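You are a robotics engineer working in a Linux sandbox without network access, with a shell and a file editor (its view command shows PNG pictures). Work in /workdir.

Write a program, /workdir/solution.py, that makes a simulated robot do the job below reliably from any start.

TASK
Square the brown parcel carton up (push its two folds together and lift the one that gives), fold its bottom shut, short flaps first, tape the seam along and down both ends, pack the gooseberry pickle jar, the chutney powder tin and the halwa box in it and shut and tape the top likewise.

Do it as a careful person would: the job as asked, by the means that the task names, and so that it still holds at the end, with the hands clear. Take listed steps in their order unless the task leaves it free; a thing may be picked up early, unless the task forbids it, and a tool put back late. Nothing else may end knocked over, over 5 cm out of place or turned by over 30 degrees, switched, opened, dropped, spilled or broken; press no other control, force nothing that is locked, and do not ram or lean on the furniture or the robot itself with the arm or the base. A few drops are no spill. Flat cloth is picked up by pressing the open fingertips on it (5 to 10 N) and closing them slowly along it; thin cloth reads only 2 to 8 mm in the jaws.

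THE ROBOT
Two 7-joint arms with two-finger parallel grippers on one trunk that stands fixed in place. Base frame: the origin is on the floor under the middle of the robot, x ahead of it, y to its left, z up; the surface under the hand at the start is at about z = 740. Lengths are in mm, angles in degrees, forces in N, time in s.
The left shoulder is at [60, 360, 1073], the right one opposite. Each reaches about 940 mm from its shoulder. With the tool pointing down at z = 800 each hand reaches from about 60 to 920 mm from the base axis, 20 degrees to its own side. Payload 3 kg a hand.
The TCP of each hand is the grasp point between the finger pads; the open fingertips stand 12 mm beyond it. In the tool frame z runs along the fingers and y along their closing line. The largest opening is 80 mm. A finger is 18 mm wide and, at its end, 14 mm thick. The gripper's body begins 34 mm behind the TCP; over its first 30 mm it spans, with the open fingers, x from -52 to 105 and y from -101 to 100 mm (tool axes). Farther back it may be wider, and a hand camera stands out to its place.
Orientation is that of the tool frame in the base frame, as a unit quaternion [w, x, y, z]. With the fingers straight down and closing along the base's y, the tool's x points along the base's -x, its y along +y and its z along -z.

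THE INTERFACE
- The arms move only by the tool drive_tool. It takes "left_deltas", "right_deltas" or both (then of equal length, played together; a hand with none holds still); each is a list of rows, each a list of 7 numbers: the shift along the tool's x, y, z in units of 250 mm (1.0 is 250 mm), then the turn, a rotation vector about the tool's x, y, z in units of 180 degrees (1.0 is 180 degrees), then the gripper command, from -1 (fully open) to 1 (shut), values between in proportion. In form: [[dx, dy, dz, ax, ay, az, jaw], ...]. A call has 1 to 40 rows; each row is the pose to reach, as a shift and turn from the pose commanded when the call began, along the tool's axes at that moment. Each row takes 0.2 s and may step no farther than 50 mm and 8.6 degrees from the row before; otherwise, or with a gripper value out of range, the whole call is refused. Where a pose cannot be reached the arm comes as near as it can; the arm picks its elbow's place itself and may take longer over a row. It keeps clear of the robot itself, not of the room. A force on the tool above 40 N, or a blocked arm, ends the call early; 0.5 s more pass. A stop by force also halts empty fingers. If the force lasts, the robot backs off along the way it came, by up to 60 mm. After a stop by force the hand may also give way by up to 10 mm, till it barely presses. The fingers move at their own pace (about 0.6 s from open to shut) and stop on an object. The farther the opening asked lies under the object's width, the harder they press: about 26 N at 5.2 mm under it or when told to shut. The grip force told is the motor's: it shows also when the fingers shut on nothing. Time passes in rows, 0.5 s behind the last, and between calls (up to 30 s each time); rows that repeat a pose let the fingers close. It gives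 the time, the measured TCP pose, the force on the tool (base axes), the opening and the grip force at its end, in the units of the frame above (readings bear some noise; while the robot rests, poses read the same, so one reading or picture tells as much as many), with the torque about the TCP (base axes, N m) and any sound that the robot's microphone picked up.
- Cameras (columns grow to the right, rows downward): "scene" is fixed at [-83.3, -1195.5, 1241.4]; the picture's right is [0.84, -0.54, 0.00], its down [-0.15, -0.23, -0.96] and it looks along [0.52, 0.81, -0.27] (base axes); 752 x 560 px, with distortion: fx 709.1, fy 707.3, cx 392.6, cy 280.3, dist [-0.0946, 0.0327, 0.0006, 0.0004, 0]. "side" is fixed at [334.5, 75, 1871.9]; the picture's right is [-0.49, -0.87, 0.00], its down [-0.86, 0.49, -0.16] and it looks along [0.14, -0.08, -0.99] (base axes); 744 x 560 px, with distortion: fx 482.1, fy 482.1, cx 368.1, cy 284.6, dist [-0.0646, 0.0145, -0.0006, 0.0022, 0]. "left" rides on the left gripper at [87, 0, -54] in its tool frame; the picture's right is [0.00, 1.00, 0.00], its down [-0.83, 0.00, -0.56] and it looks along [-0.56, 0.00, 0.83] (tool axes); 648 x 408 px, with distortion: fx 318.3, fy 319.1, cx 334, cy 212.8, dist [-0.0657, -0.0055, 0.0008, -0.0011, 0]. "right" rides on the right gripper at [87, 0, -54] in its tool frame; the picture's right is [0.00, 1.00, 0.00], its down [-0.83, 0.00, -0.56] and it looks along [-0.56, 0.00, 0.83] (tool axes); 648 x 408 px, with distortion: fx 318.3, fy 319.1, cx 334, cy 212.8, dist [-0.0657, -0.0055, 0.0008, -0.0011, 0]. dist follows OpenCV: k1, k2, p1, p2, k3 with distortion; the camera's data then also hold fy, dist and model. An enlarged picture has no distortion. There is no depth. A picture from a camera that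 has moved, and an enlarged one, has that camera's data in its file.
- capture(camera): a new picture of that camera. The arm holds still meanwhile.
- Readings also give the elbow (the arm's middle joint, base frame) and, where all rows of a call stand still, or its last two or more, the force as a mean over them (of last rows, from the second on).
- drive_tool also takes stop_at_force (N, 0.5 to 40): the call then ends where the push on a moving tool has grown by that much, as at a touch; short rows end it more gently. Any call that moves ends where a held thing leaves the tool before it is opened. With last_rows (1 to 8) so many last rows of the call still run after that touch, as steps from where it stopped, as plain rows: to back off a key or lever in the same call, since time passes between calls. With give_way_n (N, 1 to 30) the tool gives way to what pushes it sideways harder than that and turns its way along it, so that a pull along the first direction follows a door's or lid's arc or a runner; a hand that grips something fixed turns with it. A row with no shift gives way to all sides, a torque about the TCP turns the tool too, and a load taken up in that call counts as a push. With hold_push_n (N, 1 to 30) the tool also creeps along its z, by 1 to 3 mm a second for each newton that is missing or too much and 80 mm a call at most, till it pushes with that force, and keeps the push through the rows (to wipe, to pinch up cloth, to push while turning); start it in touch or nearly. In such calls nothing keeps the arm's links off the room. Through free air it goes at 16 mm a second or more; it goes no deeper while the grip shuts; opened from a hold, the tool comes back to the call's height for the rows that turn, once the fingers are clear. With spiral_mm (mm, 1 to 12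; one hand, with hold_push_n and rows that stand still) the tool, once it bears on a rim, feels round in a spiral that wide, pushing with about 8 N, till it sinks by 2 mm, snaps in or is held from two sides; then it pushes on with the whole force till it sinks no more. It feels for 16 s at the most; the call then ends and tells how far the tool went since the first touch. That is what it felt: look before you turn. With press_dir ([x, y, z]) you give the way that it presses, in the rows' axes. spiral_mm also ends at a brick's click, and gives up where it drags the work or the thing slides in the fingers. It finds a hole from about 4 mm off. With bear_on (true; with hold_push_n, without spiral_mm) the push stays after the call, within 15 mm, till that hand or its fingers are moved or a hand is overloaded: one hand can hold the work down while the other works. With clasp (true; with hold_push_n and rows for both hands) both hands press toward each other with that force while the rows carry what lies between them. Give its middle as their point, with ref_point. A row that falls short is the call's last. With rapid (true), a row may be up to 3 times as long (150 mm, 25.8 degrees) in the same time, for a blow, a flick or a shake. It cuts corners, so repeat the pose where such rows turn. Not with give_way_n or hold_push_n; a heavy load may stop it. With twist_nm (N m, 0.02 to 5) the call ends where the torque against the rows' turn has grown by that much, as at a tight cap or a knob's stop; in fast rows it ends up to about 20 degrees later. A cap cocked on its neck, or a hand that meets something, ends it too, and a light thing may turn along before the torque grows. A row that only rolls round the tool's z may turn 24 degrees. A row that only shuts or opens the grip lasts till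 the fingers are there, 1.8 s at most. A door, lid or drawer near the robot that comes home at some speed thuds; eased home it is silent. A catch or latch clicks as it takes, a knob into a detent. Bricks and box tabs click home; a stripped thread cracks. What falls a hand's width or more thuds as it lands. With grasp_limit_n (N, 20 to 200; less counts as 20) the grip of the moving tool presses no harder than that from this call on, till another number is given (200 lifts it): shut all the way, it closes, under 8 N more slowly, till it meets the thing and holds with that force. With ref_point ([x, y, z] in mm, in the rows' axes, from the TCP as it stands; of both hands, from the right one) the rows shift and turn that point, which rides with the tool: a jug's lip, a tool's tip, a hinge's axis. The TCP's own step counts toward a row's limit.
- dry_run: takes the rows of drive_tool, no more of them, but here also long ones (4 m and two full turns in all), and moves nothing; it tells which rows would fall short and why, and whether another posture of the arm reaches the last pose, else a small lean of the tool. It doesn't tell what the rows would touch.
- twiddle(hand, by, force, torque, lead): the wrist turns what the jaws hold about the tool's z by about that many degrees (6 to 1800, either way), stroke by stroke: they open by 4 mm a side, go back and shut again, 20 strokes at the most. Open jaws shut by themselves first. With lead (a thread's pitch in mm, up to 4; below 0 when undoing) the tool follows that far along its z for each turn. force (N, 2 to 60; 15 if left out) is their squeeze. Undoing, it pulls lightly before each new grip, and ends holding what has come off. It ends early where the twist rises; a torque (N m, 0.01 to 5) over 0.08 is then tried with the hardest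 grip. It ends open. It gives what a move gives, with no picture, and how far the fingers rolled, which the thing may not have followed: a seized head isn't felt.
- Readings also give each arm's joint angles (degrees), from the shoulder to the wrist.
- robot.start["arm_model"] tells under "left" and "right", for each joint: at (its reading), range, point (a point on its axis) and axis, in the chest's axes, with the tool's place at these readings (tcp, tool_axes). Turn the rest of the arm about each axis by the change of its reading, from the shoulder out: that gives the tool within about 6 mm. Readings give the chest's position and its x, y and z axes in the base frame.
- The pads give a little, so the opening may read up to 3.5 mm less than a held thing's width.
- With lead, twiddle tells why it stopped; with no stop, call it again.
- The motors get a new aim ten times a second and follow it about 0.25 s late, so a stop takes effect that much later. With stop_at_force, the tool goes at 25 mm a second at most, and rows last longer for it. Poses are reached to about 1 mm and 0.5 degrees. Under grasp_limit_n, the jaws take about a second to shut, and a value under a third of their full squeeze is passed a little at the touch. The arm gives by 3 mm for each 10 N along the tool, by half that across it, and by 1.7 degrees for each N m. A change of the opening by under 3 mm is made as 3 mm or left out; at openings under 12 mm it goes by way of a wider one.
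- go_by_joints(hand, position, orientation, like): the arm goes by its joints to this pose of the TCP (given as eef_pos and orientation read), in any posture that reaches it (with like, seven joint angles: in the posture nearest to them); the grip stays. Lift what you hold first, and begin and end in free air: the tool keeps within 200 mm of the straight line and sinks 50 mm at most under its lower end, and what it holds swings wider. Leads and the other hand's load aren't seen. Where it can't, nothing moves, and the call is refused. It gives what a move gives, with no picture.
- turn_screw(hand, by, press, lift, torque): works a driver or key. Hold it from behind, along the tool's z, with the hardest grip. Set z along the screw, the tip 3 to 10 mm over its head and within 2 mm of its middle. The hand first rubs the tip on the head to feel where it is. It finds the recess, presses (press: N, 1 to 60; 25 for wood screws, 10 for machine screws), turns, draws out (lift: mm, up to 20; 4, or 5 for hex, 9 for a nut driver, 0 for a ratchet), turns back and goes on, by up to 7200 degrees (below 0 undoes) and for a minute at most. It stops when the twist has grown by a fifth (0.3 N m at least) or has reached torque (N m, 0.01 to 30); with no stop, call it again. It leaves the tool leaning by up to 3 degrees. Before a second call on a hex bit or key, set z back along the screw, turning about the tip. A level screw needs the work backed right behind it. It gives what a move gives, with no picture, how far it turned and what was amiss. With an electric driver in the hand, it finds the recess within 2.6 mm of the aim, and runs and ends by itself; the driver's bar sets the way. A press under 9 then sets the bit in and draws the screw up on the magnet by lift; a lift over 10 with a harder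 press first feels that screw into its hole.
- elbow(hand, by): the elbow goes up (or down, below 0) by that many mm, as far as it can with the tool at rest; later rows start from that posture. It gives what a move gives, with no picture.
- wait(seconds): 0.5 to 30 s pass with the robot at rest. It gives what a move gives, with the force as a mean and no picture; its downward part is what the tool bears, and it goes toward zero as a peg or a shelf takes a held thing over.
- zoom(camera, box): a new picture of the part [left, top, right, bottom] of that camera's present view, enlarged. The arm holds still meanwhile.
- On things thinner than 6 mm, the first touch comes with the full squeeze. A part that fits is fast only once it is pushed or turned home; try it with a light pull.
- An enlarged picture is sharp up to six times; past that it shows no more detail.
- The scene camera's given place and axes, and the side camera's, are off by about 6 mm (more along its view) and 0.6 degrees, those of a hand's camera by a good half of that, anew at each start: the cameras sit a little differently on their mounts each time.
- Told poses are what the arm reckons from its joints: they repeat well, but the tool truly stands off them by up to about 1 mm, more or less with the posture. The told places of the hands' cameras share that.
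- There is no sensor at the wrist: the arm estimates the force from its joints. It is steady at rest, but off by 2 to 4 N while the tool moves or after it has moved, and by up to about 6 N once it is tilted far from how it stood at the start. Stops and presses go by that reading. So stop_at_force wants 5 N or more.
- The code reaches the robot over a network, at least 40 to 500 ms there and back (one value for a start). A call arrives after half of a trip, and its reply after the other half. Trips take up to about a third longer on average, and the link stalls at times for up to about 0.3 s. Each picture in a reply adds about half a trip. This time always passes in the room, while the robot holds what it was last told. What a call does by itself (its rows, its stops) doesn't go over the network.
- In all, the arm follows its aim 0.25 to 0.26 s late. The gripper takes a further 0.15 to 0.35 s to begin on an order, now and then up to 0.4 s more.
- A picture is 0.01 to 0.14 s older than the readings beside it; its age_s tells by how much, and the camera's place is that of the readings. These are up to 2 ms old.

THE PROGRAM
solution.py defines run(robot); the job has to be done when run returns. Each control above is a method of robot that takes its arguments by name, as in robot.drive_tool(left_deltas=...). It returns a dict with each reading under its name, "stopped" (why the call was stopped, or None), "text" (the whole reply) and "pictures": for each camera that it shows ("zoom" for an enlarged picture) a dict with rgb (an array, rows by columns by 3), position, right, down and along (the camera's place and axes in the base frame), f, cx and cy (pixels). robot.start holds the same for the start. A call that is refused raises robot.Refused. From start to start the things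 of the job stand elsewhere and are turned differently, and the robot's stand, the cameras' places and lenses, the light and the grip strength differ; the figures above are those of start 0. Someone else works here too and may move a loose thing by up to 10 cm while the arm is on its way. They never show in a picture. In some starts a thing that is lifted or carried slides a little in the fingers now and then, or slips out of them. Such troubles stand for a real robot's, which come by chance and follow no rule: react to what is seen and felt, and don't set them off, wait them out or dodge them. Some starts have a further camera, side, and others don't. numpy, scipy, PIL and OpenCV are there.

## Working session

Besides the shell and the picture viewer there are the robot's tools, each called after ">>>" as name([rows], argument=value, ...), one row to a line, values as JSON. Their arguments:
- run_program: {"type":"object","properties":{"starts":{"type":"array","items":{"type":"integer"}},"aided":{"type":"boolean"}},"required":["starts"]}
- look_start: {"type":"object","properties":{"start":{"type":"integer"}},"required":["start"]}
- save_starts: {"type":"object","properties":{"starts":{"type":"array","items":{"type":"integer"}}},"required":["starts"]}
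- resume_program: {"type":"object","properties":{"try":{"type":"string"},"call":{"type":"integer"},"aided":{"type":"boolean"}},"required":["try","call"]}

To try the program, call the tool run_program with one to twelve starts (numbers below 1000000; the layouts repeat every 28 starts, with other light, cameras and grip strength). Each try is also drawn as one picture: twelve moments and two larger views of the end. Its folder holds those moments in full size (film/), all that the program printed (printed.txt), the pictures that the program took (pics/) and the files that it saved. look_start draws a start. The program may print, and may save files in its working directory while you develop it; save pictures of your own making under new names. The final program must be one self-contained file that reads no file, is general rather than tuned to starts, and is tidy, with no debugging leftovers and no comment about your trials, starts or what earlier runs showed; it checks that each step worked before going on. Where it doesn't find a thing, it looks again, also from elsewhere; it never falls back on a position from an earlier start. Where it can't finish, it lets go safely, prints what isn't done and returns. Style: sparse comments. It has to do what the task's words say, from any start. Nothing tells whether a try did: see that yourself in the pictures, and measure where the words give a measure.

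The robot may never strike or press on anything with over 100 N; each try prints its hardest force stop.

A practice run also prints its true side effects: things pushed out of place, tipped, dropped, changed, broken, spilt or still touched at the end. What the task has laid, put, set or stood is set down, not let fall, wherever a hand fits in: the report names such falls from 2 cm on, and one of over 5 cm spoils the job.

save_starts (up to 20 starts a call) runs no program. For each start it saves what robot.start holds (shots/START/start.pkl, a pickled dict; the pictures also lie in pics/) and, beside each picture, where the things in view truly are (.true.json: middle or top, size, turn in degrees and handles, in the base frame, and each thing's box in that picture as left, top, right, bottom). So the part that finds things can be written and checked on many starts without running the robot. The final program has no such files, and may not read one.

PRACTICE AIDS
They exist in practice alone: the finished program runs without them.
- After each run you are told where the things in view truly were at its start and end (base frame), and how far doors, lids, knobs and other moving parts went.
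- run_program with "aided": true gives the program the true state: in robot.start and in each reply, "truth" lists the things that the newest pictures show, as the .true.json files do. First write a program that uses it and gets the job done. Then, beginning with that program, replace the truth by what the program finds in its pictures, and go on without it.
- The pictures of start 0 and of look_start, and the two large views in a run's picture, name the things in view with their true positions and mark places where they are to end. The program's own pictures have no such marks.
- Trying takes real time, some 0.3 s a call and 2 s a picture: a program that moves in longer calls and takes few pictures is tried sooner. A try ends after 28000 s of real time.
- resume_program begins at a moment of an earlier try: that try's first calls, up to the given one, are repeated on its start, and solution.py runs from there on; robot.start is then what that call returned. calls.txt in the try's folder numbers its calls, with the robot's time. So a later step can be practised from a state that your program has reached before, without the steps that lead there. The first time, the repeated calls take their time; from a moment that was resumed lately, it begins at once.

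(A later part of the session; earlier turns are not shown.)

```bash
cd /workdir && cat p/00_base.py p/10_arm.py p/15_ground.py p/20_rig.py
```

```text
"""Erect a flat carton, tape its bottom, pack three items and tape its top.

Carton axes: e runs along its length (to the robot's right), n across it (away from the robot).
Lengths are in mm, angles in degrees. A hand pose is (position, rotation matrix[, opening]).
"""
import contextlib
import dataclasses
import functools
import itertools
import math

import cv2
import numpy as np
from scipy.ndimage import gaussian_filter1d, map_coordinates
from scipy.optimize import least_squares
from scipy.spatial.transform import Rotation

TABLE = 740.0
HANDS = ('left', 'right')
SIDE = {'left': -1, 'right': 1}


class Failed(Exception):
    """A step could not be done."""


# ---------------------------------------------------------------- geometry

def V(*a):
    return np.array(a, float)


def sind(a):
    return math.sin(math.radians(a))


def cosd(a):
    return math.cos(math.radians(a))


def wrap(a, period=360):
    return (a + period / 2) % period - period / 2


def unit(v):
    return np.asarray(v, float) / np.linalg.norm(v)


def heading(a):
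    return V(cosd(a), sind(a), 0)


def azimuth(v):
    return math.degrees(math.atan2(v[1], v[0]))


def rot(axis, deg):
    return cv2.Rodrigues(unit(axis) * math.radians(deg))[0]


def rotvec(R):
    return Rotation.from_matrix(R).as_rotvec()


def frame(z, x):
    """Tool axes with the fingers along z and the camera towards x."""
    z = unit(z)
    x = unit(x - z * (x @ z))
    return np.column_stack([x, np.cross(z, x), z])


def tip_at(point, R, x=0.0, y=0.0):
    """Hand pose that puts the point (x, y) of the fingertips' end face at point."""
    return point - R @ V(x, y, 12), R


def shifted(pose, by):
    return (pose[0] + by, *pose[1:])


def between(a, b, rows):
    turn = rotvec(a[1].T @ b[1])
    return [(a[0] + (b[0] - a[0]) * t, a[1] @ cv2.Rodrigues(turn * t)[0]) for t in np.arange(1, rows + 1) / rows]


def row_count(a, b, step, turn):
    angle = math.degrees(np.linalg.norm(rotvec(a[1].T @ b[1])))
    return max(1, math.ceil(np.linalg.norm(b[0] - a[0]) / step), math.ceil(angle / turn))


X, Y, UP = np.eye(3)
DOWN = frame(-UP, -X)


class Spot:
    """A place and heading on the table."""

    def __init__(self, x, y, yaw):
        self.c, self.yaw = V(x, y, TABLE), yaw
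        self.e, self.n = heading(yaw), heading(yaw + 90)

    def at(self, s=0.0, n=0.0, z=0.0):
        return self.c + self.e * s + self.n * n + UP * z

    def moved(self, s=0.0, n=0.0):
        return Spot(*self.at(s, n)[:2], self.yaw)


# ---------------------------------------------------------------- arms

STRETCHED = 27.0  # elbow angle of the longest reach
LINKS = 21  # spheres around an arm's links

# Solids are modelled as rows of spheres (x, y, z, radius).
HAND = np.array([(0, y, z, 9) for y in (-32, 0, 32) for z in (3, -12, -27)]
                + [(0, y, z, 22) for y in np.linspace(-80, 80, 7) for z in (-55, -80)]
                + [(-36, 0, -66, 19), (89, 0, -69, 21), (62, 0, -82, 10), (45, 0, -95, 10)]
                + [(0, 0, z, 46) for z in (-125, -160, -210, -245)], float)
GUN = np.array([(-68, 28, 22, 55), (-118, -8, 38, 30), (-164, -33, 53, 20), (72, 0, -24, 16), (105, 0, -34, 16)], float)


def placed(solid, pose):
    return np.column_stack([solid[:, :3] @ pose[1].T + pose[0], solid[:, 3]])


def gap(a, b):
    return float((np.linalg.norm(a[:, None, :3] - b[None, :, :3], axis=2) - a[:, None, 3] - b[None, :, 3]).min())


class Arm:
    """Kinematics of one arm, used to choose postures."""

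    def __init__(self, start, hand):
        model, chest = start['arm_model'][hand], np.array(start['chest axes'], float).T
        origin = np.array(start['chest position'], float)
        self.side, self.zero = SIDE[hand], np.array(model['at'], float)
        self.low, self.high = np.array(model['range'], float).T
        self.low[3] = max(self.low[3], STRETCHED)
        self.points = np.array(model['point'], float) @ chest.T + origin
        self.axes = np.array([unit(chest @ a) for a in np.array(model['axis'], float)])
        self.tcp = chest @ np.array(model['tcp'], float) + origin
        self.tool = Rotation.from_matrix(chest @ np.array(model['tool_axes'], float).T).as_matrix()
        self.skew = np.array([np.cross(np.eye(3), a) for a in self.axes])

    def forward(self, q):
        a = np.radians(q - self.zero)[:, None, None]
        turns = np.eye(3) + np.sin(a) * self.skew + (1 - np.cos(a)) * (self.skew @ self.skew)
        R, t, points, axes = np.eye(3), np.zeros(3), np.empty((7, 3)), np.empty((7, 3))
        for i in range(7):
            points[i], axes[i] = R @ self.points[i] + t, R @ self.axes[i]
            R = R @ turns[i]
            t = points[i] - R @ self.points[i]
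        return R @ self.tcp + t, R @ self.tool, points, axes

    def solve(self, q, pose, relax=2, steps=20):
        """Joint angles near q for the pose, and their distance from the limits (below 0: not reached)."""
        for i in range(relax + steps):
            p, R, points, axes = self.forward(q)
            miss = np.r_[(pose[0] - p) / 300, cv2.Rodrigues(pose[1] @ R.T)[0][:, 0]]
            if i >= relax and np.linalg.norm(miss) < 2e-3:
                return q, float(np.minimum(q - self.low, self.high - q).min())
            J = np.vstack([np.cross(axes, p - points).T / 300, axes.T])
            inverse = J.T @ np.linalg.inv(J @ J.T + 1e-4 * np.eye(6))
            move = inverse @ miss
            if i < relax:
                inward = -0.06 * ((2 * q - self.low - self.high) / (self.high - self.low)) ** 5
                move += inward - inverse @ (J @ inward)
            move *= min(1.0, 0.35 / max(1e-9, abs(move).max()))
            q = np.clip(q + np.degrees(move), self.low, self.high)
        return q, -100 * float(np.linalg.norm(miss))

    def follow(self, q, way):
        """Postures along the way, and the smallest margin met."""
        q, worst = self.solve(np.array(q, float), way[0], steps=60)
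        postures = [q]
        for a, b in zip(way, way[1:]):
            for pose in between(a, b, row_count(a, b, 70, 20)):
                q, margin = self.solve(q, pose)
                worst = min(worst, margin)
            postures.append(q)
        return postures, worst

    def keeps_close(self, q, route):
        """Whether a straight move of the joints to the route's end stays near the route, and the tool near a straight line."""
        line = np.linspace(q, route[-1], len(route) + 1)
        path, wanted = (np.array([self.forward(q)[0] for q in qs]) for qs in (line, route))
        chord = np.linspace(path[0], path[-1], 20)
        return (np.linalg.norm(path[1:] - wanted, axis=1).max() < 50 and path[:, 2].min() > chord[:, 2].min() - 30
                and np.linalg.norm(path[:, None] - chord, axis=2).min(1).max() < 150)

    def body(self, q):
        """Spheres around the links and, after these, around the hand."""
        p, R, points, axes = self.forward(q)
        shoulder, elbow, wrist = points[0], points[3], points[4]
        upper, fore, across = unit(points[2] - shoulder), axes[4] * np.sign(axes[4] @ (wrist - elbow)), axes[5] * self.side
        links = ([(*(shoulder - UP * k), 65) for k in (0, 100, 200)] + [(*(shoulder + axes[1] * k), 58) for k in (-75, 75)]
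                 + [(*(shoulder + upper * k), 58) for k in (110, 170, 230)] + [(*(elbow + axes[3] * k), 55) for k in (-58, 0, 58)]
                 + [(*(wrist - fore * k + across * out), r) for k, out, r in (
                     (320, 0, 54), (265, 0, 54), (220, 0, 54), (180, 50, 42), (140, 80, 28), (100, 88, 28), (55, 95, 28),
                     (0, 30, 50), (0, 82, 50), (0, -5, 45))])
        return np.vstack([links, placed(HAND, (p, R))])


# ---------------------------------------------------------------- table map

def rectangle(spot, s, n):
    return np.array([spot.at(a, b) for a, b in ((s[0], n[0]), (s[1], n[0]), (s[1], n[1]), (s[0], n[1]))])


def circle(middle, radius):
    return np.array([middle + radius * heading(a) for a in range(0, 360, 15)])


def dotted(outline, z=0.0):
    """Points along a closed outline, as spheres without a radius."""
    points = np.vstack([np.linspace(a, b, 2 + int(np.linalg.norm(b - a) / 20)) for a, b in zip(outline, np.roll(outline, 1, 0))])
    return np.column_stack([points + UP * z, np.zeros(len(points))])


def gun_outlines(spot):
    head = np.vstack([circle(spot.at(36.5, 11), 53), circle(spot.at(141, -50), 13), spot.at(-21, -30), spot.at(150, -10)])
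    return [cv2.convexHull(head[:, :2].astype(np.float32))[:, 0], rectangle(spot, (-153, -21), (-30, -5))]


class Ground:
    """Map of the table top and of what stands on it."""
    CELL, CORNER, SHAPE = 4.0, V(100, -900), (260, 400)

    def __init__(self):
        self.things, self.table = {}, None

    def points(self):
        cells = np.stack(np.indices(self.SHAPE), -1)
        return np.dstack([self.CORNER + cells * self.CELL, np.full(self.SHAPE, TABLE)])

    def look_up(self, field, points):
        cells = np.clip(np.rint((points[:, :2] - self.CORNER) / self.CELL).astype(int), 0, np.array(self.SHAPE) - 1)
        return field[cells[:, 0], cells[:, 1]]

    def fill(self, outlines):
        mask = np.zeros(self.SHAPE, np.uint8)
        for outline in outlines:
            cells = (outline[:, :2] - self.CORNER) / self.CELL
            cv2.fillPoly(mask, [np.rint(cells[:, ::-1] * 16).astype(np.int32)], 1, shift=4)
        return mask > 0

    def distance(self, mask):
        """Distance of each cell from the masked area, negative within it."""
        outside, inside = (cv2.distanceTransform(m.astype(np.uint8), cv2.DIST_L2, 5) for m in (~mask, mask))
        return np.minimum(outside - inside, 500) * self.CELL

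    def mark(self, name, top, outlines):
        self.things[name] = top, self.distance(self.fill(outlines))

    def clearance(self, solid, ignore=()):
        least = 1000.0
        for name, (top, field) in self.things.items():
            if name not in ignore:
                aside, above = self.look_up(field, solid), solid[:, 2] - TABLE - top
                apart = np.where((aside > 0) & (above > 0), np.hypot(aside, above), np.maximum(aside, above))
                least = min(least, float((apart - solid[:, 3]).min()))
        return least

    def support(self, points):
        """How far the points lie within the table's edges."""
        return float(-self.look_up(self.table, points).max())


# ---------------------------------------------------------------- motion

class Blocked(Failed):
    """A move ended early."""


class Refused(Blocked):
    """A move was not begun."""


class Slipped(Blocked):
    """What a hand held has left it."""


def key(left=None, right=None, step=45, turn=8):
    """One waypoint of a way; a hand without a pose holds still. step and turn set the speed."""
    return {'left': left, 'right': right, 'step': step, 'turn': turn}


def pair(pose_of, step=45, turn=8):
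    return key(pose_of(-1), pose_of(1), step, turn)


def jaws(pose, opening):
    return pose[0], pose[1], opening


def tracks(way):
    """The poses of each hand that the way uses, in step with each other and closely spaced."""
    poses = {h: [k[h] for k in way] for h in HANDS if any(k[h] for k in way)}
    for own in poses.values():
        for i, pose in enumerate(own):
            own[i] = pose or (own[i - 1] if i else next(p for p in own if p))
    out = {h: own[:1] for h, own in poses.items()}
    for i in range(1, len(way)):
        rows = max(row_count(own[i - 1], own[i], 50, 15) for own in poses.values())
        for h, own in poses.items():
            out[h] += between(own[i - 1], own[i], rows)
    return out


class Rig:
    """The robot, driven by hand poses in the base frame."""

    def __init__(self, robot, ground):
        self.robot, self.reply, self.ground = robot, robot.start, ground
        self.arms = {h: Arm(robot.start, h) for h in HANDS}
        self.aim = {h: jaws(self.pose(h), 80) for h in HANDS}
        self.load = dict.fromkeys(HANDS)
        self.heard = ''

    def pose(self, hand):
        w, x, y, z = self.reply[hand + '_orientation']
        return V(*self.reply[hand + '_eef_pos']), Rotation.from_quat([x, y, z, w]).as_matrix()

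    def joints(self, hand):
        return V(*self.reply[hand + '_joint angles'])

    def opening(self, hand):
        return self.reply[hand + '_grip_width']

    def force(self, hand):
        return V(*self.reply[hand + '_ft_force'])

    def send(self, control, **arguments):
        try:
            self.reply = getattr(self.robot, control)(**arguments)
        except self.robot.Refused as refusal:
            raise Refused(str(refusal)) from None
        self.heard += ' '.join(line for line in self.reply['text'].split('\n') if line.startswith('heard'))

    def hears(self, sound, way, **options):
        """Follow the way and tell whether the sound came meanwhile."""
        self.heard = ''
        self.follow(way, **options)
        return sound in self.heard

    def resume(self, hands):
        for h in hands:
            self.aim[h] = jaws(self.pose(h), self.aim[h][2])

    def follow(self, way, **options):
        """Drive along the way. Returns False if stop_at_force ended it."""
        rows = {h: [] for h in HANDS if any(k[h] for k in way)}
        at = {h: self.aim[h] for h in rows}
        for k in way:
            to = {h: (*k[h], at[h][2])[:3] if k[h] else at[h] for h in rows}
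            count = max(row_count(at[h], to[h], k['step'], k['turn']) for h in rows)
            for h in rows:
                rows[h] += [jaws(pose, to[h][2]) for pose in between(at[h], to[h], count)]
            at = to
        total = max(map(len, rows.values()), default=0)
        return all(self.drive({h: own[i:i + 40] for h, own in rows.items()}, options) for i in range(0, total, 40))

    def deltas(self, rows):
        deltas = {}
        for h, own in rows.items():
            origin, axes, _ = self.aim[h]
            deltas[h + '_deltas'] = [[*(axes.T @ (p - origin) / 250).tolist(), *(rotvec(axes.T @ R) / math.pi).tolist(), 1 - w / 40]
                                     for p, R, w in own]
        return deltas

    def drive(self, rows, options):
        self.send('drive_tool', **self.deltas(rows), **options)
        self.aim.update({h: own[-1] for h, own in rows.items()})
        if 'hold_push_n' in options:
            self.resume(rows)
        why = self.reply['stopped']
        if not why and 'out of reach' in self.reply['text']:
            why = 'a pose is out of reach'
        if not why:
            return True
        self.resume(rows)
        if 'stop_at_force' in options and 'limit' not in why and 'force' in why:
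            return False
        raise (Slipped if 'left the tool' in why else Blocked)(why)

    def solid(self, hand, q):
        body = self.arms[hand].body(q)
        if self.load[hand] is None:
            return body
        return np.vstack([body, placed(self.load[hand], self.arms[hand].forward(q))])

    def room(self, hand, postures):
        """How near the arm's links come to the table and what stands on it."""
        links = np.vstack([self.arms[hand].body(q)[11:LINKS] for q in postures])
        return min(self.ground.clearance(links), (links[:, 2] - links[:, 3]).min() - TABLE - 20)

    def postures(self, hand, track):
        """Ways for the arm to follow the track, best first: (worth, postures, whether it needs a change of posture)."""
        arm, now = self.arms[hand], self.joints(hand)
        lead, lead_margin = arm.follow(now, [self.pose(hand), track[0]])
        starts, middle = [(lead[-1], False)] * (lead_margin > 0), len(track) // 2
        seeds = V(0, 0, 20, 120, 0, 70, -20) + np.random.default_rng(1).normal(size=(24, 7)) * V(40, 35, 40, 20, 60, 25, 90)
        for seed in seeds:
            q, margin = arm.solve(np.clip(seed, arm.low, arm.high), track[middle], relax=25, steps=40)
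            if margin > 0:
                q, margin = arm.solve(arm.follow(q, track[middle::-1])[0][-1], track[0], relax=6)
                if margin > 0 and all(abs(q - other).max() > 12 for other, _ in starts):
                    starts.append((q, True))
        found = []
        for q, change in starts:
            qs, margin = arm.follow(q, track)
            effort = change * (6 + 0.01 * abs(q - now).sum()) + 0.02 * (abs(q[0]) + abs(q[2]))
            found.append((min(margin, self.room(hand, qs) / 3, 22) - effort, qs, change))
        return sorted(found, key=lambda f: -f[0])[:6]

    def ease(self, hand, way):
        """The worth of the hand's best postures for the way."""
        return max((worth for worth, _, _ in self.postures(hand, tracks(way)[hand])), default=-100)

    def plan(self, way, failed):
        """The changes of posture, by hand, that suit the way best, keep the arms apart and avoid the failed sets."""
        choices = {h: [(worth, qs[0], change, [self.solid(h, q) for q in qs]) for worth, qs, change in self.postures(h, track)]
                   for h, track in tracks(way).items()}

        def worth(chosen):
            own = [choice[0] for choice in chosen.values()]
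            if len(own) > 1:
                apart = min(min(gap(a[:LINKS], b), gap(a, b[:LINKS])) for a, b in zip(chosen['left'][3], chosen['right'][3]))
                own.append(min(apart - 25, 40) / 2)
            return min(own) + 0.1 * sum(own) - 30 * sum(all(abs(chosen[h][1] - q).max() < 10 for h, q in bad.items()) for bad in failed)

        sets = [dict(zip(choices, chosen)) for chosen in itertools.product(*choices.values())]
        if not sets:
            raise Blocked('no posture reaches the work')
        return {h: choice[1] for h, choice in max(sets, key=worth).items() if choice[2]}

    def make_way(self, hand, postures):
        """Move the other hand aside if the arm would come near it in these postures."""
        other = HANDS[hand == 'left']
        if min(gap(self.solid(hand, q), self.solid(other, self.joints(other))) for q in postures) < 50:
            p, R, _ = self.aim[other]
            self.follow([key(**{other: (V(420, -SIDE[other] * 450, max(p[2], TABLE + 400)), R)})])

    def change_posture(self, hand, posture):
        """Go to the posture by the joints, in legs along a route that stays high."""
        arm, now = self.arms[hand], self.joints(hand)
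        posture = np.clip(posture, arm.low + 14, arm.high - 14)

        def legs(via):
            return np.vstack([np.linspace(a, b, 2 + int(abs(b - a).max() / 15))[1:] for a, b in ((now, via), (via, posture))])

        def worth(via):
            moving = np.vstack([self.solid(hand, q)[LINKS - 3:] for q in legs(via)])
            room = min(self.ground.clearance(moving), (moving[:, 2] - moving[:, 3]).min() - TABLE - 130, moving[:, 0].min() - 180)
            return min(room, 60) - 0.1 * np.linalg.norm(via - middle)

        middle = (now + posture) / 2
        noise = np.random.default_rng(1).normal(size=(30, 7)) * V(20, 20, 20, 20, 30, 30, 10)
        route = legs(max(np.clip(np.vstack([middle, middle + noise]), arm.low + 18, arm.high - 18), key=worth))
        self.make_way(hand, route)
        while len(route):
            count = next(n for n in range(len(route), 0, -1) if n == 1 or arm.keeps_close(self.joints(hand), route[:n]))
            p, R = arm.forward(route[count - 1])[:2]
            x, y, z, w = Rotation.from_matrix(R).as_quat().tolist()
            self.send('go_by_joints', hand=hand, position=p.tolist(), orientation=[w, x, y, z], like=route[count - 1].tolist())
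            self.resume([hand])
            if self.reply['stopped']:
                raise Blocked(self.reply['stopped'])
            route = route[count:]

    def faults(self, way):
        """The sets of present postures, by hand, in which the way cannot be followed."""
        track = tracks(way)
        postures = {h: self.arms[h].follow(self.joints(h), [self.pose(h)] + own)[0][1:] for h, own in track.items()}
        if len(track) == 1:
            self.make_way(*next(iter(postures.items())))
        chosen = np.unique(np.linspace(0, len(next(iter(track.values()))) - 1, 40).round().astype(int))
        text = self.rehearse({h: [own[i] for i in chosen] for h, own in track.items()})
        if 'other arm' in text:
            return [{h: postures[h][0] for h in track}]
        return [{h: postures[h][0]} for h in track if f'{h} hand would fall short' in text or self.room(h, postures[h]) < 5]

    def rehearse(self, rows):
        """What the robot says about the rows, or about as many of them as it takes."""
        try:
            return self.robot.dry_run(**self.deltas({h: [jaws(pose, 80) for pose in own] for h, own in rows.items()}))['text']
        except self.robot.Refused:
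            count = len(next(iter(rows.values()))) * 4 // 5
            return self.rehearse({h: own[:count] for h, own in rows.items()}) if count else ''

    def enter(self, way, spot):
        """Bring the hands to the way's start, in fit postures and by way of high poses on their own sides of the spot."""
        neutral, outer, failed = {}, {}, []
        self.resume(HANDS)
        for h, ((p, R, *_), *_) in tracks(way).items():
            y = spot.c[1] - SIDE[h] * max(190, SIDE[h] * (spot.c[1] - p[1]))
            hanging = 0 if self.load[h] is None else -(self.load[h][:, :3] @ R[2] - self.load[h][:, 3]).min()
            outer[h] = V(np.clip(p[0], 350, 520), y, max(p[2], TABLE + max(350, 265 + hanging))), R
            unwinding = self.load[h] is None and np.linalg.norm(rotvec(self.aim[h][1].T @ R)) > 2
            neutral[h] = outer[h][0], DOWN if unwinding else R
        lead = [key(**neutral), key(**outer), key(**{h: next(k[h] for k in way if k[h]) for h in outer})]
        for _ in range(5):
            faults = self.faults(lead + way)
            if not faults:
                return self.follow(lead)
            failed += faults
            for h, posture in self.plan(lead + way, failed).items():
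                try:
                    self.change_posture(h, posture)
                except Refused:
                    failed.append({h: posture})
        raise Blocked('no posture suits the work')

    def withdraw(self):
        """Let go of everything but a load, back off, rise and uncross the arms."""
        self.resume(HANDS)
        loose, back, high = {}, {}, {}
        for h, (p, R, _) in self.aim.items():
            if self.opening(h) < 10:
                self.load[h] = None
            empty = self.load[h] is None
            loose[h] = p, R, min(80, self.opening(h) + 14) * empty
            back[h] = p - R[:, 2] * 40 * empty * (p[2] < TABLE + 250), R
            high[h] = V(*back[h][0][:2], max(back[h][0][2], TABLE + (270 if empty else 420))), R
        way = [key(**loose)] * 3 + [key(**back, step=15), key(**high, step=30)]
        p, R = high['left']
        if p[1] < high['right'][0][1] + 150:
            way += [key((V(min(p[0], 330), y, p[2]), R)) for y in (p[1], 300)]
        for stretch in (way[:4], way[4:5], way[5:]):
            with contextlib.suppress(Blocked):
                self.follow(stretch)
```

```bash
cd /workdir && cat p/30_poses.py p/35_ways.py p/38_models.py
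```

```text
# ---------------------------------------------------------------- hand poses

def heel_pose(tube, s, z, lean):
    """Left fingertips against the left fold of the lying carton."""
    R = frame(tube.e * sind(lean) - UP * cosd(lean), tube.e)
    return tip_at(tube.at(s, 0, z + 18 * sind(lean)), R, 9)


def fold_pose(tube, s, z):
    """Right fingertips against the right fold of the lying carton."""
    return tip_at(tube.at(s, 0, z), frame(-UP, -tube.e), 9)


def straddle_pose(tube, angle, dz, lean, ds=0.0):
    """Right hand with one finger on the lying carton's upper wall and one beside its corner."""
    R = frame(-tube.e * sind(lean) - UP * cosd(lean), -tube.n)
    return tip_at(tube.at(65 + 140 * cosd(angle) + ds, 0, 7 + 140 * sind(angle) + dz), R, 0, 20)


def crease_pose(box, side, hinge, inset, dz):
    """Fingertips on a short flap, inset from its hinge."""
    R = frame(-side * box.e * cosd(37) - UP * sind(37), UP)
    return tip_at(box.at(side * (101.7 - inset), 0, hinge + dz), R, -9)


def keeper_pose(box, z, n=-28.0, lean=0.0):
    """Left hand with one finger on each short flap."""
    return tip_at(box.at(0, n, z), frame(box.n * sind(lean) - UP * cosd(lean), -box.n))


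def flap_pose(box, side, hinge, angle, reach, lean, x, back=0.0):
    """The fingers touch a long flap that is folded in by angle, reach from its hinge, at x and back from their ends."""
    R = frame(-side * box.n * sind(lean) - UP * cosd(lean), side * box.n)
    inset, z = reach * sind(angle) - 1.8 * cosd(angle), reach * cosd(angle) + 1.8 * sind(angle)
    return tip_at(box.at(0, side * (71.7 - inset), hinge + z) + R[:, 2] * back, R, x)


def spread_pose(box, side, angle, out=0.0, dz=0.0):
    """Fingertips on the inner face of a long top flap that is folded out by angle."""
    lean = np.interp(angle, [10, 65], [24, 6])
    R = frame(-side * box.n * sind(lean) - UP * cosd(lean), side * box.n)
    edge, back = (9, 14) if angle < 90 + lean else (-9, 30)
    slope = max(lean, angle)
    n = 71.7 + 70 * sind(angle) - back * sind(slope) - 1.8 * cosd(angle) + out
    z = 103 + 70 * cosd(angle) - back * cosd(slope) + 1.8 * sind(angle) + dz
    return tip_at(box.at(0, side * n, z), R, edge)


def seam_pose(box, s, z, lean=0.0, n=0.0):
    """Left hand with one finger on each long flap."""
    return tip_at(box.at(s, n, z), frame(box.e * sind(lean) - UP * cosd(lean), box.e))


def clasp_pose(box, side, tilt, lift=0.0, squeeze=0.0):
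    """Fingertips on an end wall of the upturned carton, which has rolled away by tilt."""
    roll, up = rot(box.e, -tilt), rot(box.e, 50) @ UP
    R = frame(-side * box.e * cosd(12) - up * sind(12), up)
    middle = box.at(0, 0, 87 * cosd(tilt) + 73.3 * sind(tilt) + lift)
    return middle + roll @ (side * box.e * (103.5 - squeeze) - box.n * 38 + UP * 58 - R @ V(9, 0, 12)), roll @ R


def nudge_pose(box, side, squeeze, z):
    """Open fingertips against an end wall."""
    return tip_at(box.at(side * (103.5 - squeeze), 0, z), frame(-side * box.e - UP, UP), 9)


@dataclasses.dataclass
class Hold:
    """How the gun sits in the hand: the fingers' tilt against the roll's axis, and the roller's place along and above them."""
    tilt: float = 18.4
    along: float = 173.0
    above: float = 0.0

    @property
    def tool(self):
        return frame(V(sind(self.tilt), 0, -cosd(self.tilt)), -X)

    @property
    def roller(self):
        return V(self.along, -33, self.above)

    def place(self, pose):
        """The roller's middle and the gun's axes with the hand at this pose."""
        axes = pose[1] @ self.tool.T
        return pose[0] + axes @ self.roller, axes


def roller_pose(box, hold, s, z, pitch, n=0.0):
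    """Right hand holding the gun with its roller across the seam; pitch 0 has the handle above the roller."""
    x = -UP * cosd(pitch) - box.e * sind(pitch)
    gun = np.column_stack([x, np.cross(box.n, x), box.n])
    return box.at(s, n, z) - gun @ hold.roller, gun @ hold.tool




# ---------------------------------------------------------------- ways

def dragging_way(route):
    """The right fingertips press on the flat carton and slide it along the route."""
    def on(spot, z):
        return jaws(tip_at(spot.at(70, 0, z), frame(-UP, -spot.n)), 80)

    return ([key(right=on(route[0], 120)), key(right=on(route[0], 22)), key(right=on(route[0], 4), step=6)]
            + [key(right=on(spot, 4), step=14, turn=3) for spot in route[1:]] + [key(right=on(route[-1], 120))])


def opening_way(tube):
    """Both hands push the folds together and the right one lifts its fold."""
    def lifted(angle, shift):
        squeeze, lean = np.interp(angle, [8, 20], [6, 4]), np.clip(angle - 30, 8, 50)
        level = angle - math.degrees(18 * (sind(lean) - sind(8)) / 200)
        return key(heel_pose(tube, shift + squeeze - 100, np.interp(angle, [12, 30], [0, 1.5]), lean),
                   fold_pose(tube, shift - squeeze + 100 + 140 * cosd(level), 140 * sind(level) + np.interp(level, [2, 30, 90], [3, 4.5, 3])))

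    def beside(out, left, right, step):
        return key(jaws(heel_pose(tube, -100 - out, left, 8), 50), jaws(fold_pose(tube, 240 + out, right), 50), step)

    way = [beside(12, 120, 120, 45), beside(12, 18, 18, 45), beside(12, 0, 6.5, 7), beside(1, 0, 6.5, 6), beside(-6, 0, 8, 2.5)]
    way += [lifted(a, np.interp(a, [30, 70], [0, 60])) for a in np.linspace(4, 88, 35)]
    way += [lifted(a, 60) for a in np.linspace(85, 42, 13)]
    left, right = shifted(way[-1]['left'], -20 * tube.e), shifted(way[-1]['right'], 25 * tube.e)
    return way + [key(left, right, 9), key(shifted(left, UP * 250), shifted(right, UP * 170))]


def bending_way(tube, angle):
    """The right hand takes the raised corner on past square, so that the folds lose their set."""
    way = [key(jaws(heel_pose(tube, -115, 140, 15), 50), jaws(straddle_pose(tube, angle, 80, 20, 12), 40)),
           key(heel_pose(tube, -115, 8, 15), straddle_pose(tube, angle, 15, 20, 12)),
           key(heel_pose(tube, -104, 1.5, 15), straddle_pose(tube, angle, 4, 20, 12), 7)]
    for a in np.linspace(angle, 84, 20):
        moved = tube.moved(np.interp(a, [angle + 8, 84], [0, 75]))
        way.append(key(heel_pose(moved, -101, 1.5, np.clip(a - 28, 15, 50)),
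                       straddle_pose(moved, a, np.interp(a, [angle, 78, 84], [4, 3, 2]), 20)))
    heel = way[-1]['left']
    way += [key(right=straddle_pose(moved, 86, -1, 20)), key(right=straddle_pose(moved, 88, -4, 20))]
    way += [key(shifted(heel, tube.e * s + UP * z)) for s, z in ((-30, 10), (-60, 220), (-260, 260))]
    way += [key(right=straddle_pose(moved, a, np.interp(a, [90, 120], [-4, -2]), np.interp(a, [90, 110], [20, 0])))
            for a in np.linspace(91, 131, 15)]
    way += [key(right=straddle_pose(moved, a, np.interp(a, [60, 105, 120], [3, -3, -2]), 0)) for a in np.linspace(128, 60, 21)]
    return way + [key(right=straddle_pose(moved, 60, 150, 0))]


def standing_way(tube, angle, goal, foot, hand):
    """The hand takes the lying carton by its upper near flap and stands it at goal: (approach, carry, retreat)."""
    height, start = 140 * sind(angle) + 7, tube.at(70 * cosd(angle))

    def grip(tilt, bend, t, lift, slide):
        turn = rot(UP, t * wrap(goal.yaw - tube.yaw)) @ rot(-tube.e, tilt)
        middle = start + (goal.c - start) * t + tube.n * slide + UP * (foot * sind(tilt) + height / 2 * cosd(tilt) + lift)
        along = rot(-tube.e, bend) @ tube.n
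        return middle + turn @ (UP * (height / 2 - 1.7) - tube.n * 51 - along * 48), turn @ frame(along, SIDE[hand] * tube.e)

    carry = [grip(8 + 82 * t, 27 * (1 - t), t, np.interp(t, [0, .3, 1], [0, 12, 15]), 9 * (1 - t)) for t in np.linspace(0, 1, 19)]
    around = grip(0, 0, 0, 0, 0)[0], carry[0][1]
    before, down = shifted(around, UP * 5 - tube.n * 55), shifted(carry[-1], -15 * UP)
    stages = ([(jaws(shifted(before, UP * 130), 80), 45), (before, 45), (around, 20), (jaws(around, 40), 45),
               (jaws(carry[0], 30), 8), (jaws(carry[0], 0), 45)],
              [(pose, 25) for pose in carry[1:]] + [(down, 4)], [(jaws(down, 40), 45), (shifted(down, UP * 90), 30)])
    return [[key(**{hand: pose}, step=step) for pose, step in stage] for stage in stages]


def crease_key(box, hinge, inset, dz, step=45):
    return pair(lambda side: jaws(crease_pose(box, side, hinge, inset, dz), 0), step)


def creasing_way(box, hinge):
    """Both hands fold the short flaps in: (approach, press, retreat)."""
    return ([crease_key(box, hinge, *at) for at in ((-28, 120), (-28, 35), (-12, 35, 15), (0, 32, 7), (17, 22, 7))],
            [crease_key(box, hinge, 17, -7, 5)],
            [crease_key(box, hinge, *at) for at in ((17, 30, 12), (-5, 45, 15), (-28, 120))])


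def folding_way(box, hinge, spread):
    """The left hand keeps the short flaps down while the right folds the far flap, then folds the near one."""
    def push(side, lean):
        def at(angle, reach, lean, x, back=0, out=0, dz=0):
            return jaws(shifted(flap_pose(box, side, hinge + 4, angle, reach, lean, x, back), side * box.n * out + UP * dz), 30)

        if spread:
            before = [at(-75, 70, 15, -9, 14, 14, 130), at(-75, 70, 15, -9, 14, 14), at(-50, 70, 15, -9, 14), at(-25, 70, 15, -9, 14),
                      at(-8, 70, 25, -9, 2), at(10, 70, lean, -3)]
        else:
            before = [at(0, 70, lean, 3, 0, 30, 70), at(0, 70, lean, 3, 0, 22), at(0, 70, lean, 3), at(15, 70, lean, 0)]
        stroke = [at(30, 70, lean, -2), at(45, 70, lean, -3), at(60, 46, lean, 9), at(75, 35, lean, 9), at(90, 28, lean, 9, dz=-4)]
        return before[:2], before[2:] + stroke, [at(60, 35, lean, 9), at(40, 45, lean, -9, 0, 20, 90)]

    def keeper(z, n=-28):
        return jaws(keeper_pose(box, hinge + z, n, 6), 80)

    far, near = push(1, 40), push(-1, 38)
    way = [key(keeper(110), far[0][0]), key(keeper(48)), key(keeper(-8), step=12), key(right=far[0][1])]
    way += [key(right=pose, step=9, turn=4) for pose in far[1]]
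    way += [key(keeper(40), step=20), key(keeper(95, -45))] + [key(pose) for pose in near[0]]
    way += [key(pose, step=9, turn=4) for pose in near[1] + near[1][-1:] * 15]
    return way + [key(near[2][0], far[2][0], 12), key(near[2][1], far[2][1], 30)]


def gun_pose(gun, lift=0.0, hold=Hold()):
    """Right hand holding the gun where it lies on its side."""
    return gun.at(144 - hold.along, -17.5, 29 - hold.above + lift), rot(UP, gun.yaw) @ hold.tool


def over_gun(gun):
    return key(right=jaws(gun_pose(gun.moved(-60), 220, Hold(0)), 60))


def gripping_way(gun):
    """The fingers slide along the handle up to the roll, which then keeps the gun from swivelling: (grip, lift)."""
    def at(s, lift, opening, step=45):
        return key(right=jaws(gun_pose(gun.moved(s), lift), opening), step=step)

    return ([at(-16, 55, 60), at(-16, 0, 60, 12), *[at(-16, 0, 30)] * 4, at(4, 0, 30, 4), at(4, 0, 0)],
            [at(4, 30, 0, 8), at(0, 330, 0, 25)])


WALL_DEPTHS = (10, 26, 42)  # where the tape is pressed onto an end wall, below the edge


def taping_way(box, top, hold):
    """The left hand holds the flaps while the gun goes up one end, along the seam and down the other, in stages."""
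    def roller(s, z, pitch, step=45, turn=8, n=0):
        return key(right=roller_pose(box, hold, s, top + z, pitch, n), step=step, turn=turn)

    def holder(s, z, n=0, step=45, opening=54):
        return key(jaws(seam_pose(box, s, top + z, 12 * (s < 0), n), opening), step=step)

    passing, facing = np.interp(box.c[0], [450, 590], [-70, -170]), heading(box.yaw + 15)
    showing = roller(130, 90, 30, n=passing)['right']
    watching = showing[0] - facing * 200 + UP * 110, frame(facing * sind(35) - UP * cosd(35), -facing), 76
    # The fingers close as they descend, so that they keep their places on the turning flaps.
    landing = [holder(70, 44 * cosd(a) - 1, 0, 3, 144 - 88 * sind(a)) for a in range(50, 91, 8)]
    return {
        'show': [key(watching, showing)],
        'hold': [holder(-400, 300 - top, -200), roller(-150, 90, 20, n=passing), roller(-150, -43, 20, 30), holder(-200, 180, -260),
                 holder(20, 100, -180, 45, 76), holder(40, 58, -90, 45, 76),
                 holder(40, 52, 0, 25, 76), holder(70, 34, 0, 10, 76), *landing, holder(70, -5, 0, 3)],
        **{('near', z): [roller(-150, -z, 20, 15), roller(-101, -z, 4, turn=17), roller(-101, -z, 4), roller(-125, -z, 12)]
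           for z in WALL_DEPTHS[::-1]},
        'over': [roller(-120, 18, 14, 12), roller(-96, 18, 10, 12), roller(-96, 12, 10, 6)],
        'begin': [roller(-96, 10, 10), roller(-93, 10, 10, 1), roller(-70, 10, 8, 5)],
        'let go': [holder(70, 20, 0, 12), holder(70, 28, -110, 30), holder(-20, 50, -205)],
        'along': [roller(20, 10, 12, 5), roller(96, 10, 18, 5)],
        'round': [roller(104, 16, 25, 6), roller(120, 12, 50, 20), roller(122, -9, 82, 20),
                  holder(-70, 25, -130), holder(-70, 15, 0, 30), holder(-70, -5, 0, 5), roller(116, -9, 82, 6)],
        **{('far', z): [roller(114, -z, 82, 4)] * 3 for z in WALL_DEPTHS},
        'cut': [roller(128, -43, 80, 8), roller(165, -40, 40, 12), roller(250, -35, 15, 12)],
        'clear': [holder(-70, 40, 0, 20), key(holder(-70, 200, -120)['left'], roller(250, 210 - top, 15)['right'])],
    }


def turning_way(box, goal):
    """Both hands turn the upturned carton to goal, clasp its ends and roll it onto its far side."""
    def along(t):
        return Spot(*(box.c + (goal.c - box.c) * t)[:2], box.yaw + wrap(goal.yaw - box.yaw) * t)

    def clasp(tilt, lift, squeeze, step=8):
        return pair(lambda side: jaws(clasp_pose(goal, side, tilt, lift, squeeze), 26), step, 5 if step < 20 else 8)

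    def nudge(t, squeeze, z, step):
        return pair(lambda side: jaws(nudge_pose(along(t), side, squeeze, z), 70), step, 3)

    way = [nudge(0, -35, 270, 45), nudge(0, -20, 150, 45)] + [nudge(t, 0, 150, 9) for t in np.linspace(0, 1, 5)] + [nudge(1, -15, 150, 9)]
    way += [clasp(0, 0, -20, 45), clasp(0, 0, -3), clasp(0, 0, 4, 3)] + [clasp(tilt, 12, 4) for tilt in np.linspace(0, 90, 13)]
    return way + [clasp(90, 0, 4, 5), clasp(90, 0, -25, 15), clasp(90, 200, -50, 45)]


def spreading_way(box):
    """Both hands bend the long top flaps outwards, out of the way of the packing."""
    def at(angle, out=0, dz=0, step=9):
        return pair(lambda side: jaws(spread_pose(box, side, angle, out, dz), 50), step)

    return ([at(0, 30, 90, 45), at(0, -18, 35, 45), at(0, -18, 15, 15), at(0, -8, 0, 15)]
            + [at(a) for a in (*range(0, 120, 10), 118, 100, 80, 60, 45)] + [at(45, 0, 130, 45)])


def item_pose(spot, z, lean):
    """Left hand over an item, its camera towards spot.e and leaning that way."""
    return spot.at(0, 0, z), frame(-UP * cosd(lean) - spot.e * sind(lean), spot.e)


def packing_way(spot, top, width, goal, lean):
    """The left hand takes an item by its top and sets it into the carton: (take, carry, lower, leave)."""
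    def at(place, z, step=45, turn=8):
        return key(item_pose(place, z, lean), step=step, turn=turn)

    z, release = (top - 3, 83) if lean else (top - 5, 67)
    return ([key(jaws(item_pose(spot, z + 170, lean), width + 20)), at(spot, z + 30), at(spot, z, 10), key(jaws(item_pose(spot, z, lean), 0))],
            [at(spot, z + 20, 10), at(spot, 265, 30), at(goal, 265, 35, 6), at(goal, release + 75, 25)],
            [at(goal, release, 6)], [at(goal, release + 50, 15), at(goal, 265)])


def survey_key(x):
    """Both cameras look over the table."""
    return pair(lambda side: (V(x, -100 - side * 310, TABLE + 420), DOWN))


def near_key(spot):
    """Both cameras look at the spot slantwise."""
    return pair(lambda side: (spot.c + V(-150, -side * 150, 330), frame(-UP, heading(180 + side * 45))))


def perch_key(spot):
    """Both cameras look down at the spot, each from its own side."""
    return pair(lambda side: (spot.c + V(-83, -side * 190, 476), frame(-UP, -side * Y)))


# ---------------------------------------------------------------- the things

@dataclasses.dataclass
class Carton:
    """spot is the middle of the lowest wall while the carton lies, and of its footprint once it stands.

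    angle is that of its corners. short and long tell how far the near (or upper) flaps are folded in;
    the flaps of the other end are either straight or shut.
    """
    spot: Spot
    angle: float = 2.0
    standing: bool = False
    shut: bool = False
    short: float = 0.0
    long: float = 0.0

    @property
    def foot(self):
        return 53 if self.shut else 121

    @property
    def hinge(self):
        return 99 if self.shut else 168

    def middle(self):
        return self.spot if self.standing else self.spot.moved(70 * cosd(self.angle))

    def panels(self):
        """Middles, axes and half sizes of the walls and flaps."""
        rise = V(cosd(self.angle), 0, sind(self.angle))
        core, aside = 70 * rise + 3.3 * UP, np.cross(Y, rise)
        found = []
        for middle, across, inward, width, depth, fold in (
                (core - 70 * rise, X, UP, 100, 51, self.long), (core + 70 * rise, X, -UP, 100, 51, self.long),
                (core - 100 * X, rise, aside, 70, 47, self.short), (core + 100 * X, rise, -aside, 70, 47, self.short)):
            middle = middle - 1.7 * inward
            found.append((middle, (across, Y, inward), (width, 50, 1.7)))
            for end, bent in ((-Y, fold), (Y, 90 * self.shut)):
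                along = end * cosd(bent) + inward * sind(bent)
                found.append((middle + end * depth + along * 35, (across, along, np.cross(across, along)), (width - 0.5, 35, 1.7)))
        middles, axes, halves = (np.array(part, float) for part in zip(*found))
        turn = rot(UP, self.spot.yaw)
        if self.standing:
            middles, turn = middles - core - Y * self.foot, turn @ rot(-X, 90)
        return self.spot.c + middles @ turn.T, axes @ turn.T, halves


@dataclasses.dataclass
class Item:
    spot: Spot
    top: float


def disc(radius, s=0.0, n=0.0, z=0.0, count=24):
    """Points on a circle, each with its outward normal."""
    normals = np.array([heading(a) for a in np.arange(count) * 360 / count])
    return np.hstack([V(s, n, z) + radius * normals, normals])


def oblong(half_s, half_n, s=0.0, n=0.0, z=0.0):
    """Points on a rectangle's sides, each with its outward normal."""
    return np.array([(*(V(s, n, z) + sign * normal * out + along * t), *(sign * normal))
                     for normal, out, along, half in ((X, half_s, Y, half_n), (Y, half_n, X, half_s)) for sign in (-1, 1)
                     for t in np.linspace(5 - half, half - 5, int(half / 3))])


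@dataclasses.dataclass
class Kind:
    colour: str
    rim: np.ndarray
    height: float
    width: float
    yaws: tuple = (0,)

    def outline(self, spot):
        return cv2.convexHull((self.rim[:, :3] @ rot(UP, spot.yaw).T + spot.c)[:, :2].astype(np.float32))[:, 0]


ITEMS = HALWA, JAR, TIN = 'halwa box', 'gooseberry pickle jar', 'chutney powder tin'
KINDS = {HALWA: Kind('orange', oblong(40, 20), 60, 40, tuple(range(0, 180, 10))),
         JAR: Kind('yellow', disc(27), 68, 54), TIN: Kind('yellow', disc(27.5), 70, 55)}
BOARD, FLOOR = 8, 7  # heights of the board that the items come on, and of the carton's floor
GUN_RIM = np.vstack([disc(37.5, 36.5, 11.3, 54), oblong(63, 11.5, -90, -17.2, 43)])
GUN_ROLL = disc(45, 36.5, 11.3, 54)[:, :3]
```

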